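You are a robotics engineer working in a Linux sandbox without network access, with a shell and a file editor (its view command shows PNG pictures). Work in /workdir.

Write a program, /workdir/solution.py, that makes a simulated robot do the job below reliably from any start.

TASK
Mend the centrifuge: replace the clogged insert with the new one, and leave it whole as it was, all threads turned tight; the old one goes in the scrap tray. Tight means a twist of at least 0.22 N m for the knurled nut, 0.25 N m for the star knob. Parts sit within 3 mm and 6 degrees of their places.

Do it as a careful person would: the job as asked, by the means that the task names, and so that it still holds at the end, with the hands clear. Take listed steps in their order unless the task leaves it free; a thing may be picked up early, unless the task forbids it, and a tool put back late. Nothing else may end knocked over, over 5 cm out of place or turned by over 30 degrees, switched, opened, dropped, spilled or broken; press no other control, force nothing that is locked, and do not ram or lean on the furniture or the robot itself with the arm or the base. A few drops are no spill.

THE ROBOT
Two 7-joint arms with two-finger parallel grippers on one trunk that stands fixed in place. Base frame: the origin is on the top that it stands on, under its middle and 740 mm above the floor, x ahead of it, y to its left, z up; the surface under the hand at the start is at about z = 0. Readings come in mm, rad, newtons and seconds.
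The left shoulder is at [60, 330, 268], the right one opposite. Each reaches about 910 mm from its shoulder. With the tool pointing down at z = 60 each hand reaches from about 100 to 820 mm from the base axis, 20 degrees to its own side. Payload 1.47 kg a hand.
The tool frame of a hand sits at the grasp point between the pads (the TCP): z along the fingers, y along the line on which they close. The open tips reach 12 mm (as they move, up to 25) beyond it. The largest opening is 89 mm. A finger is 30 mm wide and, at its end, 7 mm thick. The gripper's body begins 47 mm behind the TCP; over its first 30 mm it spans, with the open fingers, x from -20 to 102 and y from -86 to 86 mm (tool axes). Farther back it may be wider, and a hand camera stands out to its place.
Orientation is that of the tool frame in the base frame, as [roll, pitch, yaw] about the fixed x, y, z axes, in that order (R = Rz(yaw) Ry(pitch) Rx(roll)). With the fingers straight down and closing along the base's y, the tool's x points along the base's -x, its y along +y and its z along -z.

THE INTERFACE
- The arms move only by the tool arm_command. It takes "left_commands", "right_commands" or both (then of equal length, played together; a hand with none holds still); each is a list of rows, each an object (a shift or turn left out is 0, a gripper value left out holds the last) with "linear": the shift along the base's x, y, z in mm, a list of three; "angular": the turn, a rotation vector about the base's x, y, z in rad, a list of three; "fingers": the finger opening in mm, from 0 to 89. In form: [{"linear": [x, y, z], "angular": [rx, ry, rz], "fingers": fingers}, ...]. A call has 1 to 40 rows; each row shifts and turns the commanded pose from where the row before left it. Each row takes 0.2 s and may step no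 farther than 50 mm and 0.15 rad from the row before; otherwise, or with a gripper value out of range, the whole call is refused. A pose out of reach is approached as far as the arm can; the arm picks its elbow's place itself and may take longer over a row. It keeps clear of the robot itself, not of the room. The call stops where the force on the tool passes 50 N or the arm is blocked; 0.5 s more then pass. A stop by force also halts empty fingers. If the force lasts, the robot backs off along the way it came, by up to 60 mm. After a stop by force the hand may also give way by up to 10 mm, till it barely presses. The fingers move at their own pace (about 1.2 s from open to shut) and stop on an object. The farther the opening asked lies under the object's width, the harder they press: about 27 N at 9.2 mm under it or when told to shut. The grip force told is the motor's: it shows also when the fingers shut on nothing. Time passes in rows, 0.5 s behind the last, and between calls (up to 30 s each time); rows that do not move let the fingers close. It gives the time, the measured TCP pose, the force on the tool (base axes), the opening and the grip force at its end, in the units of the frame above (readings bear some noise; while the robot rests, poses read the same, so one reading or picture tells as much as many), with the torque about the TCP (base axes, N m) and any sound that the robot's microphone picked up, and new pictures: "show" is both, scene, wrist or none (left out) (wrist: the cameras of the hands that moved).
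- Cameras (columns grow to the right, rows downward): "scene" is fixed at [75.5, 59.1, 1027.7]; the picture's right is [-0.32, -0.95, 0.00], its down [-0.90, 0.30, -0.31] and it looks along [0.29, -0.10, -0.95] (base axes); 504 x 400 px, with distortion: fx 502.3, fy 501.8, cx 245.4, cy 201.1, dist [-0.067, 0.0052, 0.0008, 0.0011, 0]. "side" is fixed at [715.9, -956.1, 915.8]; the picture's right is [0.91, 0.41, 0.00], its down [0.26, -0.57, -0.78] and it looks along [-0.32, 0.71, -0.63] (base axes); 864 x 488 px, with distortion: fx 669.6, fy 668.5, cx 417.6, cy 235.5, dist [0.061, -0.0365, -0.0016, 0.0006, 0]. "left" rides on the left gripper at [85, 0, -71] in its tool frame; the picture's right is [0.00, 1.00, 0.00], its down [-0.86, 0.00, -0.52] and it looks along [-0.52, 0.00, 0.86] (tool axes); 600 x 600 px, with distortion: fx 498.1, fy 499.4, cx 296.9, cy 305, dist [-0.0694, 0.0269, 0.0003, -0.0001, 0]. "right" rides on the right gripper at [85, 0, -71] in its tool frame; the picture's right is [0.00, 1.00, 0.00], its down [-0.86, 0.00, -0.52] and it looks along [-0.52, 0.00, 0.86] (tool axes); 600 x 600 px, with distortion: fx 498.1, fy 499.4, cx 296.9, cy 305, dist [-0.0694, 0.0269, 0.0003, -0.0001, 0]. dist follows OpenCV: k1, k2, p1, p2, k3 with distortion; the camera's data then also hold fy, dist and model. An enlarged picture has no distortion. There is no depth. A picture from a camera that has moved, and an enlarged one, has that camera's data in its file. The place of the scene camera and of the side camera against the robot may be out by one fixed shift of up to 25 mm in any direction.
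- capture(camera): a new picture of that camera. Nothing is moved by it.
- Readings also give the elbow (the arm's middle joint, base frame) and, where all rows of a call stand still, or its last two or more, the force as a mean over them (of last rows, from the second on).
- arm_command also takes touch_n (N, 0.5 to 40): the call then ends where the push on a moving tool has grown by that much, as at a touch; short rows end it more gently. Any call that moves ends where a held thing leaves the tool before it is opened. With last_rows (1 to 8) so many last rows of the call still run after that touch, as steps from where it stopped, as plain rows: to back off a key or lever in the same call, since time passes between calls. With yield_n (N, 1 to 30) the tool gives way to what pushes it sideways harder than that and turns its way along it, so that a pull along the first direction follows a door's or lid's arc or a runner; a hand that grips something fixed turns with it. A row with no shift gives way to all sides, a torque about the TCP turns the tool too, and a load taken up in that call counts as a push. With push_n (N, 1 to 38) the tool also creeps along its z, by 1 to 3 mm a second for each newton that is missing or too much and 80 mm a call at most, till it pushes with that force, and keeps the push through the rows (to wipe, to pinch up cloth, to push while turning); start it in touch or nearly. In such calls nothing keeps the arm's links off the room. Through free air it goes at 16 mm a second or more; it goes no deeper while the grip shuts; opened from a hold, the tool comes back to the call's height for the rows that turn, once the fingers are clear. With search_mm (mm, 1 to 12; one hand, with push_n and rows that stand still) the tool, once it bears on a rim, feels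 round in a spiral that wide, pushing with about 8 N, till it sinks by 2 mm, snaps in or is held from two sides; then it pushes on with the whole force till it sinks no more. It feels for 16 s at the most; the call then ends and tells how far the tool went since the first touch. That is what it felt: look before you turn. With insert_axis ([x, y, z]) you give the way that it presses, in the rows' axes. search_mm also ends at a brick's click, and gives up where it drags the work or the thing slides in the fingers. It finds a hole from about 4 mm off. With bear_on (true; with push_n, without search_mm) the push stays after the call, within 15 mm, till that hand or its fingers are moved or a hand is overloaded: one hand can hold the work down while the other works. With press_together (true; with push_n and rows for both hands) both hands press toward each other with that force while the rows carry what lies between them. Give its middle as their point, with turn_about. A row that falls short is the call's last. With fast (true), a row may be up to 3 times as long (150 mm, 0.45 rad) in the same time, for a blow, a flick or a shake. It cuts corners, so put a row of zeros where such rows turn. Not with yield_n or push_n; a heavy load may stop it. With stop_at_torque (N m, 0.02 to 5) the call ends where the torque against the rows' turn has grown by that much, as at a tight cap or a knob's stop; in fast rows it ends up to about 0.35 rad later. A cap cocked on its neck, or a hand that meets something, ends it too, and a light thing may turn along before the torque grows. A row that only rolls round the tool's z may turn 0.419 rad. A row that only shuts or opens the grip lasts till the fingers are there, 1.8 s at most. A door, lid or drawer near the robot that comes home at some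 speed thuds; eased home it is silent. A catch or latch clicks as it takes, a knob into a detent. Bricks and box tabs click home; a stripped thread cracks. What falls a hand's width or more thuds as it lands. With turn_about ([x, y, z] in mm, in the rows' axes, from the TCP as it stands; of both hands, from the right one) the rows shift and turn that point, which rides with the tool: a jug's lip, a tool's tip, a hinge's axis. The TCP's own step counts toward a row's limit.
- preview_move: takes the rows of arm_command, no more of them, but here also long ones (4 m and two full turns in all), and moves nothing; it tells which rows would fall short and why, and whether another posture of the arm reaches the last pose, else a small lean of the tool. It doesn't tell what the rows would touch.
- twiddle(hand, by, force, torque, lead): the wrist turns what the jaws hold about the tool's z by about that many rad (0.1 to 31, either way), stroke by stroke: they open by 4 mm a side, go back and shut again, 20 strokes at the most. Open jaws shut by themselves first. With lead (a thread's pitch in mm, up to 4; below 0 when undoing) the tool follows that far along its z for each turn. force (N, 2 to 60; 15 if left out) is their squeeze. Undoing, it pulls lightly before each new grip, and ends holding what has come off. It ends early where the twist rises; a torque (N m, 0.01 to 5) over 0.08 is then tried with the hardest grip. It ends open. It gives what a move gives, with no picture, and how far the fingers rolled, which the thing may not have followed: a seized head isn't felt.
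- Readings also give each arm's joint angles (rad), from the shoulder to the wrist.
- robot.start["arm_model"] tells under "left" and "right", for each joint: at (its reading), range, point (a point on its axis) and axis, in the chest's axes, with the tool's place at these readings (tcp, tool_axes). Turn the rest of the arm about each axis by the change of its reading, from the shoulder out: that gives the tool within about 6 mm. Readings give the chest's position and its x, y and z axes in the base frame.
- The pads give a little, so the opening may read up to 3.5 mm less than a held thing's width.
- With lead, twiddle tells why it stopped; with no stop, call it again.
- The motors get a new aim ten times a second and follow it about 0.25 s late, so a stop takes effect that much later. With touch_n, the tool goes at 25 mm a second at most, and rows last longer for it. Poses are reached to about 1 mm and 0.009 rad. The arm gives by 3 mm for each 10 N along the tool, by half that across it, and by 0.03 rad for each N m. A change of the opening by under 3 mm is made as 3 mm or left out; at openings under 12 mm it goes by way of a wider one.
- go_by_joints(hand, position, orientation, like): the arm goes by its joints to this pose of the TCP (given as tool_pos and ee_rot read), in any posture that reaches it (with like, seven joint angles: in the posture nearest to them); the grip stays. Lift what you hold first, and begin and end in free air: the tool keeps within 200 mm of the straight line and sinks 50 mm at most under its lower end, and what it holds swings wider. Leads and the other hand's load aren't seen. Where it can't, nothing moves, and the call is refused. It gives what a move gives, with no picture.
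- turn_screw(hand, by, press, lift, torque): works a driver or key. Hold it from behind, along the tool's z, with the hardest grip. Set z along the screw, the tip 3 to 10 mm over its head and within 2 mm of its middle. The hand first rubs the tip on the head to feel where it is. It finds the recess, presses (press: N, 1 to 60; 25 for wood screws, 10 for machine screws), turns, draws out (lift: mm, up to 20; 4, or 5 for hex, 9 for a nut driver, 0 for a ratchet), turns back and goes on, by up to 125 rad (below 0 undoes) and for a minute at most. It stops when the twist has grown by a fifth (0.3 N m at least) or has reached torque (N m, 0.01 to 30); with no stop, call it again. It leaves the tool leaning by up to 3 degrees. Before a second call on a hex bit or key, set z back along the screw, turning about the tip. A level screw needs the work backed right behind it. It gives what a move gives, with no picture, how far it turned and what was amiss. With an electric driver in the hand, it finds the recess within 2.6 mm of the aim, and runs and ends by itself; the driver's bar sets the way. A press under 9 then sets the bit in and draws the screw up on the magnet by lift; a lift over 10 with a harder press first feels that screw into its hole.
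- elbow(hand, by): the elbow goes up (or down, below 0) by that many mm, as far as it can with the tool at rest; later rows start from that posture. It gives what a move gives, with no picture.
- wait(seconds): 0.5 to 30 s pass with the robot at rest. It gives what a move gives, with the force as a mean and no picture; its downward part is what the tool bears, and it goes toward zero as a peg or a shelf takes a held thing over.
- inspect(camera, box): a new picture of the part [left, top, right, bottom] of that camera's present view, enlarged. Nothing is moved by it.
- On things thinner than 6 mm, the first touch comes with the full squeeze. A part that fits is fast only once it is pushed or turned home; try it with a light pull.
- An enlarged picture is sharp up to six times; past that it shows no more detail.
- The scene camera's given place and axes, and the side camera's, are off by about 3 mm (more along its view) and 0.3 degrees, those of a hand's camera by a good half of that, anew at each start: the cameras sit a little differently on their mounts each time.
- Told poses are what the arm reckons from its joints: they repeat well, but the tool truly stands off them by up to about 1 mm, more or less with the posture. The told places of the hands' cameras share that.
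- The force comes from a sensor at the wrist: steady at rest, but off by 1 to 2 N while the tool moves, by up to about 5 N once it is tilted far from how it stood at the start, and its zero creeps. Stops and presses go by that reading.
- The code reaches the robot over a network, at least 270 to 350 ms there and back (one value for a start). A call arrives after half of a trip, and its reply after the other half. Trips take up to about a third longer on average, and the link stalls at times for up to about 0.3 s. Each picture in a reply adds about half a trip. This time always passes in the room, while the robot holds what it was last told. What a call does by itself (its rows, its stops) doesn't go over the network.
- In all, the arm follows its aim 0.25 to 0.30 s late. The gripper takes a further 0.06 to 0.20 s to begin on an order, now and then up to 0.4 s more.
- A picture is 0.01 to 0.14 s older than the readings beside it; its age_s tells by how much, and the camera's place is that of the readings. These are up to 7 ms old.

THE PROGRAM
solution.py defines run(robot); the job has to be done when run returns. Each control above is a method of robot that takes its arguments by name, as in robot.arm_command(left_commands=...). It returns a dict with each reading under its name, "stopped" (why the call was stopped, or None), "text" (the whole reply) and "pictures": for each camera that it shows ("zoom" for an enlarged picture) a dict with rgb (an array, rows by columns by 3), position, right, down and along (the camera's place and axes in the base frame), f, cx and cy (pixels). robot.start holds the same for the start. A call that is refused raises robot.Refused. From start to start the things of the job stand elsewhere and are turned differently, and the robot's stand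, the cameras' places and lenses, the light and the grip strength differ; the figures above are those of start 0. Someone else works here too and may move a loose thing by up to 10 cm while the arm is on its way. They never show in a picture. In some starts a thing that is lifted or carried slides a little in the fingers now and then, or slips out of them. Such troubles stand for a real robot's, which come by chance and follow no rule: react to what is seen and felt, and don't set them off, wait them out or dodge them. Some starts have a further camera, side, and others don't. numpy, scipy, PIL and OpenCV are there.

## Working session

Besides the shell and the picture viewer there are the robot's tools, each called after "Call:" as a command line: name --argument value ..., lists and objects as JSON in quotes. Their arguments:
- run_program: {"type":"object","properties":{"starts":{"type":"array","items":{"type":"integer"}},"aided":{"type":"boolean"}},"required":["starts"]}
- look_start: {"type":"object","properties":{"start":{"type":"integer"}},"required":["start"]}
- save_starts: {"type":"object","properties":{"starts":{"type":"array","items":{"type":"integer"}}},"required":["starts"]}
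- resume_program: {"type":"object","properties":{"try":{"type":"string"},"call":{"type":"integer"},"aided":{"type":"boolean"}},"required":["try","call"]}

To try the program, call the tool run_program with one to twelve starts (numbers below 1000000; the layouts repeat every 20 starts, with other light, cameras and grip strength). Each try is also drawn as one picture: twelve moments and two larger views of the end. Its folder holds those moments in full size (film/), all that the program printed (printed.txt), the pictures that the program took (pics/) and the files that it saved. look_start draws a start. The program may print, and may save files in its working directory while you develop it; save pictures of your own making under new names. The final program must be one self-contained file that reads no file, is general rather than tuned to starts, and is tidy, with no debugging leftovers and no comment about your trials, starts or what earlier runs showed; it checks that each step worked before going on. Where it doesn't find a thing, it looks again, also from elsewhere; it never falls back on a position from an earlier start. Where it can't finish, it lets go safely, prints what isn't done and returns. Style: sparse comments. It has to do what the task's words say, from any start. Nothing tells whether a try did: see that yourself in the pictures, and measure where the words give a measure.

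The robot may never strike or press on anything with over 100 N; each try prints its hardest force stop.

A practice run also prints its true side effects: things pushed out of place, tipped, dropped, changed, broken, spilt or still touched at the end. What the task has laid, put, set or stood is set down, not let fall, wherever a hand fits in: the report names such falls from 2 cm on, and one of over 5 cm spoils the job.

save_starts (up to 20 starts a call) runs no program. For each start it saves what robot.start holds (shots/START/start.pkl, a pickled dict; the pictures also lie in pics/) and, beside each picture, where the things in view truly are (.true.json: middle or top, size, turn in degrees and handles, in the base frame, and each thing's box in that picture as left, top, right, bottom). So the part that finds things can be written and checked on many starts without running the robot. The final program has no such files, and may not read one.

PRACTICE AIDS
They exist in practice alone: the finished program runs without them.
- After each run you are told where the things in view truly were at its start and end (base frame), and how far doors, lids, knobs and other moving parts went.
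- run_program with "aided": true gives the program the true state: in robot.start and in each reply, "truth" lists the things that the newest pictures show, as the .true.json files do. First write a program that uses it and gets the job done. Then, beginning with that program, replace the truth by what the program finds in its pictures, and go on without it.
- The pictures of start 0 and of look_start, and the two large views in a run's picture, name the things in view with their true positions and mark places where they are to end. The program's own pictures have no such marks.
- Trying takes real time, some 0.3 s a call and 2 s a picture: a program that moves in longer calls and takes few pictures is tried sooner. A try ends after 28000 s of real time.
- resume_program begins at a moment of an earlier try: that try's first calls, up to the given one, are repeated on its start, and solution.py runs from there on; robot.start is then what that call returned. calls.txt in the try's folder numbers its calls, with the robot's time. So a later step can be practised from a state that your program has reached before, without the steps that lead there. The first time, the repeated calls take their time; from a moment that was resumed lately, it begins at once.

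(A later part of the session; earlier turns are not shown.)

```bash
cd /workdir/runs; n=$(grep -n "rotor cover slipped" 029_start110/log.txt | head -1 | cut -d: -f1); tail -n +$((n-6)) 029_start110/log.txt | cut -c1-235 | grep -v "rest<\|fallen\|elbow" | head -120
```

```text
657 #294    sight BOWL P([625.15, -74.25, 0.0] y-63 l0 s0.75) d [-0.24, 0.14, 0.0]
660 #295   r send<fingers<close_on 1 [625.5, -73.9, 103.3] q7 10 F [0.5, -0.8, -0.5] Tz 0.01 w 35.2 28.2  
661 #296   r send<follow<go 4 [625.4, -73.7, 123.6] q7 10 F [0.6, -0.7, -1.9] Tz 0.01 w 35.2 28.0  
661 #296 < pick_up = True
661 #296 > put_on rotor cover
667 #298   r send<follow<attempt 20 [369.6, 149.5, 307.1] q7 9 q [27, 23, 40, 80, -15] F [0.2, -0.2, -0.8] Tz 0.01 w 0.0 22.7 stopped in row 20 (right hand): the held thing left the tool; the commanded pose is now th 
667 #298 ! travel the rotor cover slipped out of the fingers
667 #298 ! put_on the rotor cover slipped out of the fingers
667 #298 ! install the rotor cover slipped out of the fingers
667 #298 > recover rotor cover
668 #299   r send<fingers<back_off 1 [369.7, 149.6, 307.2] q7 9 F [0.4, -0.3, -0.7] Tz 0.0 w 59.6 0.1  
670 #300   r send<feel<back_off 2 [369.8, 149.4, 331.9] q7 9 F [0.2, -0.5, -0.1] Tz 0.0 w 59.6 0.0  
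670 #300 > search rotor cover
673 #302   r send<follow<attempt 8 [370.5, 150.6, 244.9] q7 53 q [31, 22, 32, 89, -12] F [0.3, -0.4, -0.3] Tz 0.0 w 88.4 0.0  
673 #302 < travel right 0.0 = True
679 #306   r send<follow<attempt 14 [370.0, 151.0, 245.4] q7 -33 q [21, 25, 45, 89, -19] F [0.4, -0.2, -0.6] Tz 0.01 w 88.4 0.0  
681 #307 < travel right 0.0 = True
682 #309 < find_on_spindle rotor cover = P([359.14, 165.91, 115.79] y-46 l36 s0.59)
690 #311   r send<follow<attempt 10 [340.2, 134.9, 419.5] q7 -8 q [17, -13, 37, 108, 12] F [0.5, -0.7, -0.8] Tz 0.06 w 88.4 0.0  
690 #311 < travel right -31.0 = True
692 #313 < find_tray = None
692 #313 > install rotor cover
692 #313 > fetch rotor cover G(36 78.8 t0)
692 #313 > set_free rotor cover G(36 78.8 t0)
692 #313 > shift rotor cover G(36 78.8 t0)
692 #313 > pick_up right rotor cover G(36 78.8 t20) 8
699 #315   r send<follow<attempt 19 [395.1, 132.2, 239.3] q7 91 q [17, 22, 35, 94, 8] F [0.2, -0.5, -0.6] Tz 0.0 w 53.6 0.1  
699 #315 < travel right 20 31.6 54 = True
700 #316   r send<feel<pick_up 1 [395.1, 132.3, 239.3] q7 91 F [0.3, -0.6, -0.3] Tz 0.0 w 53.6 0.0  
700 #317    sight BOWL P([359.62, 160.61, 113.39] y-46 l33 s0.82) d [0.48, -5.3, -2.39]
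703 #318   r send<feel<pick_up 2 [394.6, 132.0, 207.2] q7 90 F [0.5, -0.5, -0.2] Tz 0.01 w 53.6 0.1  
703 #319    sight BOWL P([360.43, 159.07, 112.06] y-46 l31 s0.82) d [0.81, -1.53, -1.33]
705 #320   r send<settle<pick_up 2 [395.0, 133.6, 207.1] q7 90 F [0.5, -0.7, -0.3] Tz 0.01 w 53.6 0.0  
706 #321   r send<settle<pick_up 2 [395.0, 132.1, 208.1] q7 90 F [0.3, -0.4, -0.4] Tz 0.01 w 53.6 0.2  
708 #322   r send<fingers<close_on 1 [398.0, 131.6, 211.9] q7 90 F [0.6, -0.4, 0.3] Tz -0.01 w 0.0 19.7 stopped in row 1 (right hand): the held thing left the tool; the commanded pose is now the 
708 #322 ! pick_up the fingers missed the rotor cover
708 #322 ! shift the fingers missed the rotor cover
708 #322 ! set_free the fingers missed the rotor cover
708 #322 ! fetch the fingers missed the rotor cover
708 #322 ! install the fingers missed the rotor cover
708 #322 > recover rotor cover
710 #323   r send<fingers<back_off 1 [397.9, 131.7, 211.9] q7 90 F [0.4, -0.5, -0.3] Tz 0.01 w 53.6 0.0  
712 #324   r send<feel<back_off 2 [397.7, 131.4, 236.8] q7 90 F [0.3, -0.6, -0.4] Tz -0.01 w 53.6 0.1  
712 #324 > search rotor cover
715 #326   r send<follow<attempt 10 [370.2, 151.1, 245.1] q7 55 q [25, 23, 39, 89, -15] F [0.4, -0.6, -0.4] Tz 0.0 w 88.4 0.2  
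715 #326 < travel right 0.0 = True
722 #330   r send<follow<attempt 14 [370.6, 149.7, 245.4] q7 -30 q [15, 29, 54, 88, -23] F [0.6, -0.5, -0.8] Tz 0.01 w 88.4 0.1  
723 #331 < travel right 0.0 = True
725 #333 < find_on_spindle rotor cover = P([350.66, 157.41, 114.2] y-0 l36 s0.62)
734 #335   r send<follow<attempt 10 [331.7, 126.5, 420.6] q7 -7 q [28, -14, 27, 111, 11] F [0.5, -0.6, -1.0] Tz 0.07 w 88.4 0.0  
734 #335 < travel right -31.0 = True
735 #337 < find_tray = None
735 #337 > install rotor cover
735 #337 > fetch rotor cover G(36 78.8 t0)
735 #337 > set_free rotor cover G(36 78.8 t0)
735 #337 > shift rotor cover G(36 78.8 t0)
744 #339   r send<follow<attempt 26 [449.7, -512.1, 420.7] q7 1 q [-11, -7, -13, 92, -1] F [0.5, -0.5, -0.6] Tz 0.0 w 88.4 0.1  
744 #339 < travel right 0.0 = True
744 #339 > pick_up left rotor cover G(36 83.8 t-20) 8
754 #341   l send<follow<attempt 40 [457.1, 319.2, 296.2] q7 -94 q [-21, -18, 12, 124, 19] F [0.3, 0.1, 0.1] Tz -0.03 w 54.0 0.1  
758 #342   l send<follow<attempt 15 [403.3, 154.3, 241.8] q7 -162 q [0, -1, 22, 114, 7] F [0.6, 0.7, 0.0] Tz 0.04 w 54.0 0.2  
758 #342 < travel left -20 27.6 54 = True
758 #343   l send<feel<pick_up 1 [403.2, 154.4, 237.0] q7 -162 F [0.5, 0.5, -0.3] Tz 0.02 w 54.0 0.1  
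758 #344    sight BOWL P([354.76, 153.87, 113.97] y-1 l33 s0.84) d [4.1, -3.55, -0.23]
761 #345   l send<settle<pick_up 2 [403.7, 152.1, 237.3] q7 -162 F [0.4, 0.6, -0.1] Tz 0.02 w 54.0 0.0  
762 #346   l send<feel<pick_up 2 [403.6, 152.4, 211.3] q7 -162 F [0.2, 0.4, 0.3] Tz 0.02 w 54.0 0.1  
762 #347    sight BOWL P([356.11, 153.06, 112.43] y-1 l32 s0.92) d [1.35, -0.81, -1.54]
765 #348   l send<fingers<close_on 1 [403.7, 152.2, 212.5] q7 -162 F [0.5, -0.2, 2.8] Tz 0.03 w 0.0 16.7  
765 #348 ! pick_up the fingers missed the rotor cover
765 #348 ! shift the fingers missed the rotor cover
765 #348 ! set_free the fingers missed the rotor cover
765 #348 ! fetch the fingers missed the rotor cover
765 #348 ! install the fingers missed the rotor cover
765 #348 > recover rotor cover
767 #349   r send<fingers<back_off 1 [450.1, -511.6, 420.6] q7 1 F [0.7, -0.7, -0.8] Tz 0.01 w 53.6 0.1  
769 #350   l send<fingers<back_off 1 [403.6, 152.3, 211.9] q7 -162 F [0.6, 0.5, -0.1] Tz 0.03 w 53.6 0.1  
771 #351   l send<feel<back_off 2 [403.2, 152.3, 236.8] q7 -162 F [0.6, 0.4, -0.1] Tz 0.02 w 53.6 0.1  
777 #353   l send<follow<attempt 26 [207.0, 733.6, 419.7] q7 -138 q [-47, -7, -21, 92, -3] F [0.0, 0.5, 0.2] Tz -0.02 w 53.6 0.2  
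777 #353 < travel left 0.0 = True
777 #353 > search rotor cover
785 #355   r send<follow<attempt 27 [370.1, 150.9, 245.8] q7 51 q [37, 21, 25, 89, -8] F [0.1, -0.3, -0.6] Tz 0.01 w 88.4 0.0  
785 #355 < travel right 0.0 = True
791 #359   r send<follow<attempt 14 [370.3, 150.1, 244.3] q7 -36 q [27, 23, 37, 89, -14] F [0.4, 0.3, -0.8] Tz 0.01 w 88.4 0.1  
791 #359 < travel right 0.0 = True
792 #361 < find_on_spindle rotor cover = P([353.71, 141.76, 115.26] y30 l36 s0.67)
801 #363   r send<follow<attempt 10 [334.7, 111.0, 419.8] q7 -12 q [17, -18, 35, 112, 17] F [0.4, -0.5, -1.1] Tz 0.06 w 88.4 0.1  
801 #363 < travel right -31.0 = True
803 #365 < find_tray = None
803 #365 > install rotor cover
803 #365 > fetch rotor cover G(36 78.8 t0)
803 #365 > set_free rotor cover G(36 78.8 t0)
803 #365 > shift rotor cover G(36 78.8 t0)
811 #367   r send<follow<attempt 26 [449.6, -511.1, 420.0] q7 0 q [-20, -7, -5, 93, 0] F [0.4, -0.7, -1.3] Tz 0.01 w 88.4 0.0  
811 #367 < travel right 0.0 = True
811 #367 > pick_up left rotor cover G(36 78.8 t-20) 8
817 #369   l send<follow<attempt 26 [397.1, 164.2, 237.1] q7 -141 q [-2, -8, 18, 122, 16] F [0.6, 0.3, 0.2] Tz -0.02 w 53.6 0.0  
817 #369 < travel left -20 31.6 54 = True
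818 #370   l send<feel<pick_up 1 [397.1, 164.3, 239.2] q7 -141 F [0.6, 0.3, 0.0] Tz -0.01 w 53.6 0.0  
818 #371    sight BOWL P([359.75, 140.5, 111.31] y30 l34 s0.90) d [6.04, -1.26, -3.95]
820 #372   l send<settle<pick_up 2 [400.5, 162.8, 239.1] q7 -141 F [0.4, 0.3, 0.0] Tz 0.0 w 53.6 0.0  
823 #373   l send<feel<pick_up 2 [400.1, 163.2, 204.8] q7 -142 F [0.6, 0.2, 0.1] Tz 0.0 w 53.6 0.0  
823 #374    sight BOWL P([360.26, 141.29, 112.35] y30 l32 s0.90) d [0.51, 0.79, 1.04]
825 #375   l send<settle<pick_up 2 [399.0, 163.1, 206.9] q7 -142 F [0.7, 0.1, 0.0] Tz -0.02 w 53.6 0.0  
827 #376   l send<fingers<close_on 1 [399.1, 163.1, 206.9] q7 -142 F [0.9, 0.5, 0.3] Tz -0.03 w 35.6 28.1  
828 #377   r send<feel<lift_off 1 [449.5, -511.3, 431.7] q7 0 F [0.3, 0.0, -1.3] Tz 0.0 w 88.4 0.1  
829 #378   r send<follow<go 2 [449.6, -511.3, 431.6] q7 0 F [0.2, 0.1, -1.3] Tz 0.0 w 88.4 0.1  
829 #379    sight_load BOWL P([360.48, 140.53, 112.53] y30 l32 s0.82) d [0.23, -0.75, 0.18]
829 #379 < pick_up = True
829 #379 > stand left G(36 78.8 t0)
829 #379 > set_down left
837 #381   l send<follow<attempt 27 [575.1, -1.6, 134.7] q7 -31 q [20, 43, 24, 73, -24] F [-0.4, 1.0, -1.3] Tz -0.01 w 35.6 28.4  
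837 #381 < travel left 11.7 30 = True
837 #382    sight_load BOWL P([574.86, 11.71, 31.57] y105 l1 s0.83) d [-0.13, 0.87, 0.55]
841 #383   l send<feel<set_down 12 [575.3, -1.1, 103.6] q7 -30 F [-0.3, 1.2, 0.9] Tz -0.01 w 35.6 27.9 stopped in row 10 (left hand): the force on the tool changed by as much as was asked; the  
843 #384   l send<fingers<release 1 [575.3, -1.2, 103.6] q7 -30 F [-0.2, 1.0, 0.4] Tz -0.01 w 53.6 0.2  
843 #385    sight BOWL P([574.07, 10.57, -0.11] y105 l0 s0.89) d [-1.03, -1.44, -0.11]
845 #386   l send<follow<go 3 [574.7, -1.2, 124.3] q7 -30 F [-0.4, 0.9, 0.0] Tz -0.01 w 53.6 0.2  
845 #387   preview left hand would fall short: row 1, 2 (row 1: the arm is stretched; short by 11.0 mm and 0.0 rad; another posture of the arm reaches the last pose)
845 #388   preview left hand would fall short: row 1, 2 (row 1: the arm is stretched; short by 11.0 mm and 0.0 rad; another posture of the arm reaches the last pose)
845 #389   preview left hand would fall short: row 1, 2 (row 1: the arm is stretched; short by 10.0 mm and 0.0 rad; another posture of the arm reaches the last pose)
```

View /workdir/runs/029_start110/film.png

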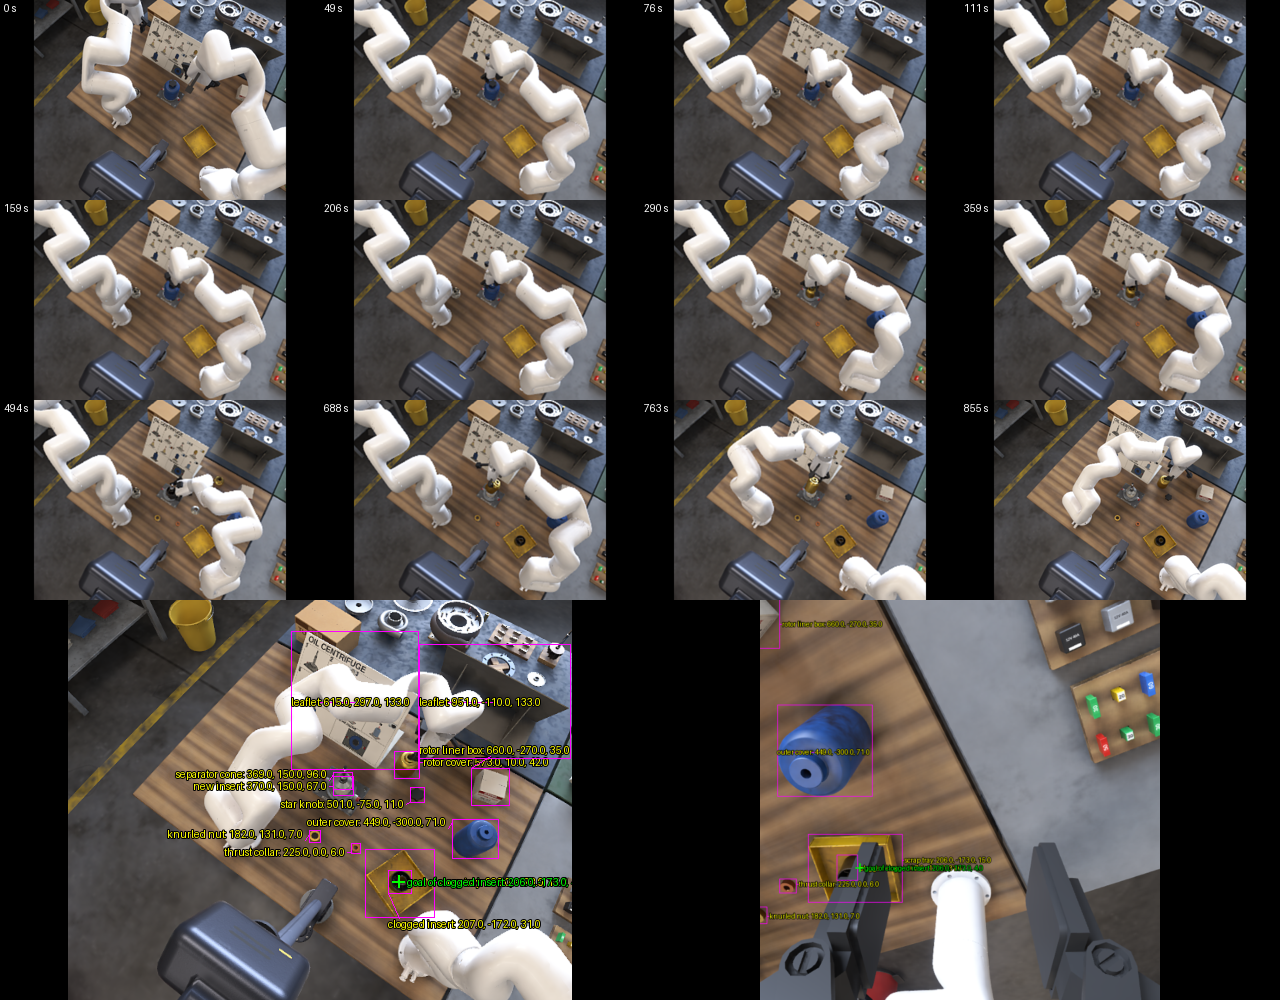

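```bash
cd /workdir/runs; tail -n 22 029_start110/log.txt | cut -c1-200 | uniq -c -f2 | head -20; echo; n=$(grep -n "star knob slipped" 029_start94/log.txt | head -1 | cut -d: -f1); tail -n +$((n-3)) 029_start94/log.txt | grep "examine\|> pick_up\|> stand\|sight_load\|! [a-z]*_[a-z]* \|> shift\|make_room\|> search\|attempt\|> park" | sed 's/F \[.*//' | cut -c1-150 | head -60
```

```text
      1 845 #388   preview left hand would fall short: row 1, 2 (row 1: the arm is stretched; short by 11.0 mm and 0.0 rad; another posture of the arm reaches the last pose)
      1 845 #389   preview left hand would fall short: row 1, 2 (row 1: the arm is stretched; short by 10.0 mm and 0.0 rad; another posture of the arm reaches the last pose)
      3 845 #390   preview left hand would fall short: row 1, 2 (row 1: the arm is stretched; short by 11.0 mm and 0.0 rad; another posture of the arm reaches the last pose)
      1 845 #392 < travel left 0.0 = False
      1 845 #392 ! shift the left arm cannot be put aside
      1 845 #392 ! set_free the left arm cannot be put aside
      1 845 #392 ! fetch the left arm cannot be put aside
      1 845 #392 ! install the left arm cannot be put aside
      1 845 #392 > give_up
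      1 849 #393   r send<fingers<back_off 1 [449.6, -511.3, 431.6] q7 0 F [0.4, 0.1, -1.1] Tz 0.01 w 53.6 0.1  
      1 850 #394   l send<fingers<back_off 1 [574.8, -1.2, 124.1] q7 -30 F [-0.4, 0.9, 0.0] Tz -0.02 w 53.6 0.1  
      1 852 #395   l send<feel<back_off 2 [574.9, -1.1, 149.6] q7 -31 F [-0.3, 1.1, 0.3] Tz -0.01 w 53.6 0.1  
      1 852 #396   preview left hand would fall short: row 1, 2 (row 1: the arm is stretched; short by 10.0 mm and 0.0 rad; another posture of the arm reaches the last pose)
      2 852 #397   preview left hand would fall short: row 1, 2 (row 1: the arm is stretched; short by 12.0 mm and 0.0 rad; another posture of the arm reaches the last pose)
      1 852 #399   preview left hand would fall short: row 1, 2 (row 1: the arm is stretched; short by 10.0 mm and 0.0 rad; another posture of the arm reaches the last pose)
      2 852 #400   preview left hand would fall short: row 1, 2 (row 1: the arm is stretched; short by 12.0 mm and 0.0 rad; another posture of the arm reaches the last pose)
      1 852 #401 < travel left 0.0 = False
      1 852 #401 mount [2.01, -0.06, -1.31] axis [370.25300903 150.41410399   0.        ]

189 #86 > stand right G(42 3.4 t0)
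197 #88   r send<follow<attempt 30 [174.7, -100.5, 56.9] q7 -40 q [25, -28, 47, 169, 36] 
198 #89 ! set_down the star knob slipped out of the fingers
202 #91 > search star knob
208 #93   r send<follow<attempt 22 [170.9, -105.9, 421.1] q7 -28 q [26, -71, 12, 141, 27] 
219 #98   r send<follow<attempt 12 [125.7, -88.9, 241.8] q7 -14 q [61, -87, 13, 176, 20] 
225 #103   r send<follow<attempt 6 [222.6, -141.0, 241.7] q7 -8 q [42, -85, 7, 176, 11] 
226 #105 < examine star knob [179.4, -105.1, 11.0] = P([176.54, -106.48, 0.42] y32 l8 s0.83)
234 #107   r send<follow<attempt 12 [176.5, -107.3, 419.8] q7 -12 q [47, -69, 6, 142, 12] 
237 #110 > park star knob
237 #110 > park outer cover
242 #112   r send<follow<attempt 9 [321.4, 1.2, 222.3] q7 -2 q [36, -9, 16, 127, 3] 
253 #118 > stand right G(42 129.4 t0)
260 #120   r send<follow<attempt 27 [299.4, -474.9, 183.3] q7 12 q [-11, -38, -19, 156, -14] 
261 #122    sight_load COVER P([300.91, -474.84, 30.54] y-113 l0 s0.90) d [0.64, 0.57, 0.33]
270 #126 > park thrust collar
275 #128   r send<follow<attempt 20 [320.7, 2.3, 241.3] q7 -4 q [22, -11, 28, 125, 5] 
286 #134 > stand right G(29 1.8 t0)
290 #136   r send<follow<attempt 13 [174.8, 75.3, 56.6] q7 10 q [35, 11, 38, 139, -13] 
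290 #137    sight_load COLLAR P([174.78, 74.73, 29.5] y-8 l0 s0.92) d [-0.17, -0.54, -0.5]
297 #141 > park knurled nut
301 #143   r send<follow<attempt 14 [321.7, 0.7, 223.4] q7 -5 q [22, -10, 28, 127, 6] 
402 #186 > stand right G(37 2.8 t0)
411 #188   r send<follow<attempt 37 [574.3, -200.5, 56.5] q7 -1 q [17, 25, -3, 114, 1] 
411 #189    sight_load NUT P([576.14, -199.59, 28.93] y25 l0 s0.77) d [0.28, -0.89, 0.41]
419 #193 > park rotor cover
425 #195   r send<follow<attempt 24 [321.0, 1.4, 241.1] q7 -2 q [35, -10, 16, 125, 3] 
437 #200 > stand right G(36 78.8 t0)
444 #202   r send<follow<attempt 26 [450.0, -449.1, 132.0] q7 2 q [-1, -4, -16, 138, -2] 
444 #203    sight_load BOWL P([449.61, -449.52, 30.19] y-99 l0 s0.84) d [-0.27, 0.0, 0.89]
451 #207 > park separator cone
459 #209   r send<follow<attempt 31 [315.2, 4.3, 244.8] q7 -64 q [41, -9, 32, 131, -44] 
472 #215 > stand right G(30 12.4 t45)
481 #217   r send<follow<attempt 40 [462.1, -109.2, 86.9] q7 69 q [11, 11, 10, 131, 33] 
483 #218   r send<follow<attempt 4 [502.3, -106.9, 69.8] q7 47 q [0, 24, 11, 121, 54] 
483 #219    sight_load CONE P([501.15, -101.51, 29.49] y96 l0 s0.85) d [1.8, -1.09, -0.01]
500 #225   r send<follow<attempt 40 [354.7, -9.6, 317.8] q7 -83 q [35, -9, 19, 112, -14] 
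502 #226   r send<follow<attempt 6 [318.2, 3.5, 245.2] q7 -65 q [40, -9, 32, 131, -43] 
525 #236   r send<follow<attempt 16 [361.4, -235.2, 84.4] q7 -36 q [22, -4, 21, 155, -55] 
525 #237    sight_load INSERT P([363.64, -237.05, 49.16] y-65 l0 s0.89) d [-0.24, 0.65, 0.85]
539 #243   r send<follow<attempt 22 [328.6, -249.0, 420.0] q7 -10 q [3, -63, 6, 141, 11] 
542 #246 > pick_up right new insert G(64 11.0 t45)
548 #248   r send<follow<attempt 18 [321.1, 120.7, 295.6] q7 -36 q [63, 52, 28, 36, -46] 
574 #260   r send<follow<attempt 14 [319.4, 2.6, 239.9] q7 -64 q [30, -10, 41, 131, -43] 
574 #261    sight_load INSERT P([324.17, 1.74, 205.42] y52 l0 s0.80) d [0.76, 0.49, 1.21]
598 #268 > pick_up right separator cone G(30 12.4 t45)
608 #270   r send<follow<attempt 40 [466.1, -74.8, 136.2] q7 73 q [11, 10, 17, 121, 12] 
611 #271   r send<follow<attempt 9 [503.4, -108.6, 98.3] q7 51 q [-7, 21, 18, 122, 51] 
630 #280   r send<follow<attempt 40 [333.1, -35.5, 246.2] q7 -85 q [32, -15, 23, 131, -15] 
632 #281   r send<follow<attempt 5 [318.4, 4.4, 245.2] q7 -66 q [30, -10, 42, 131, -42] 
632 #282    sight_load CONE P([324.07, 2.39, 205.89] y-29 l0 s0.85) d [-0.19, 0.74, 0.69]
672 #301 > pick_up right rotor cover G(36 78.8 t0)
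679 #303   r send<follow<attempt 29 [450.6, -449.0, 179.4] q7 1 q [-11, -8, -5, 134, -1] 
682 #305 ! pick_up the rotor cover is not where it was
686 #307 > search rotor cover
691 #309   r send<follow<attempt 19 [415.7, -438.5, 419.9] q7 3 q [-12, -44, -3, 134, -4] 
696 #313   r send<follow<attempt 7 [437.8, -298.2, 303.9] q7 -2 q [2, -43, 3, 153, 3] 
701 #317   r send<follow<attempt 6 [429.1, -414.2, 303.9] q7 1 q [-10, -43, -2, 153, -2] 
702 #319 < examine rotor cover [469.2, -358.4, 42.0] = P([469.95, -358.61, 0.0] y0 l0 s0.79)
708 #321   r send<follow<attempt 10 [434.4, -356.0, 420.4] q7 -0 q [-5, -43, 1, 133, 0] 
```

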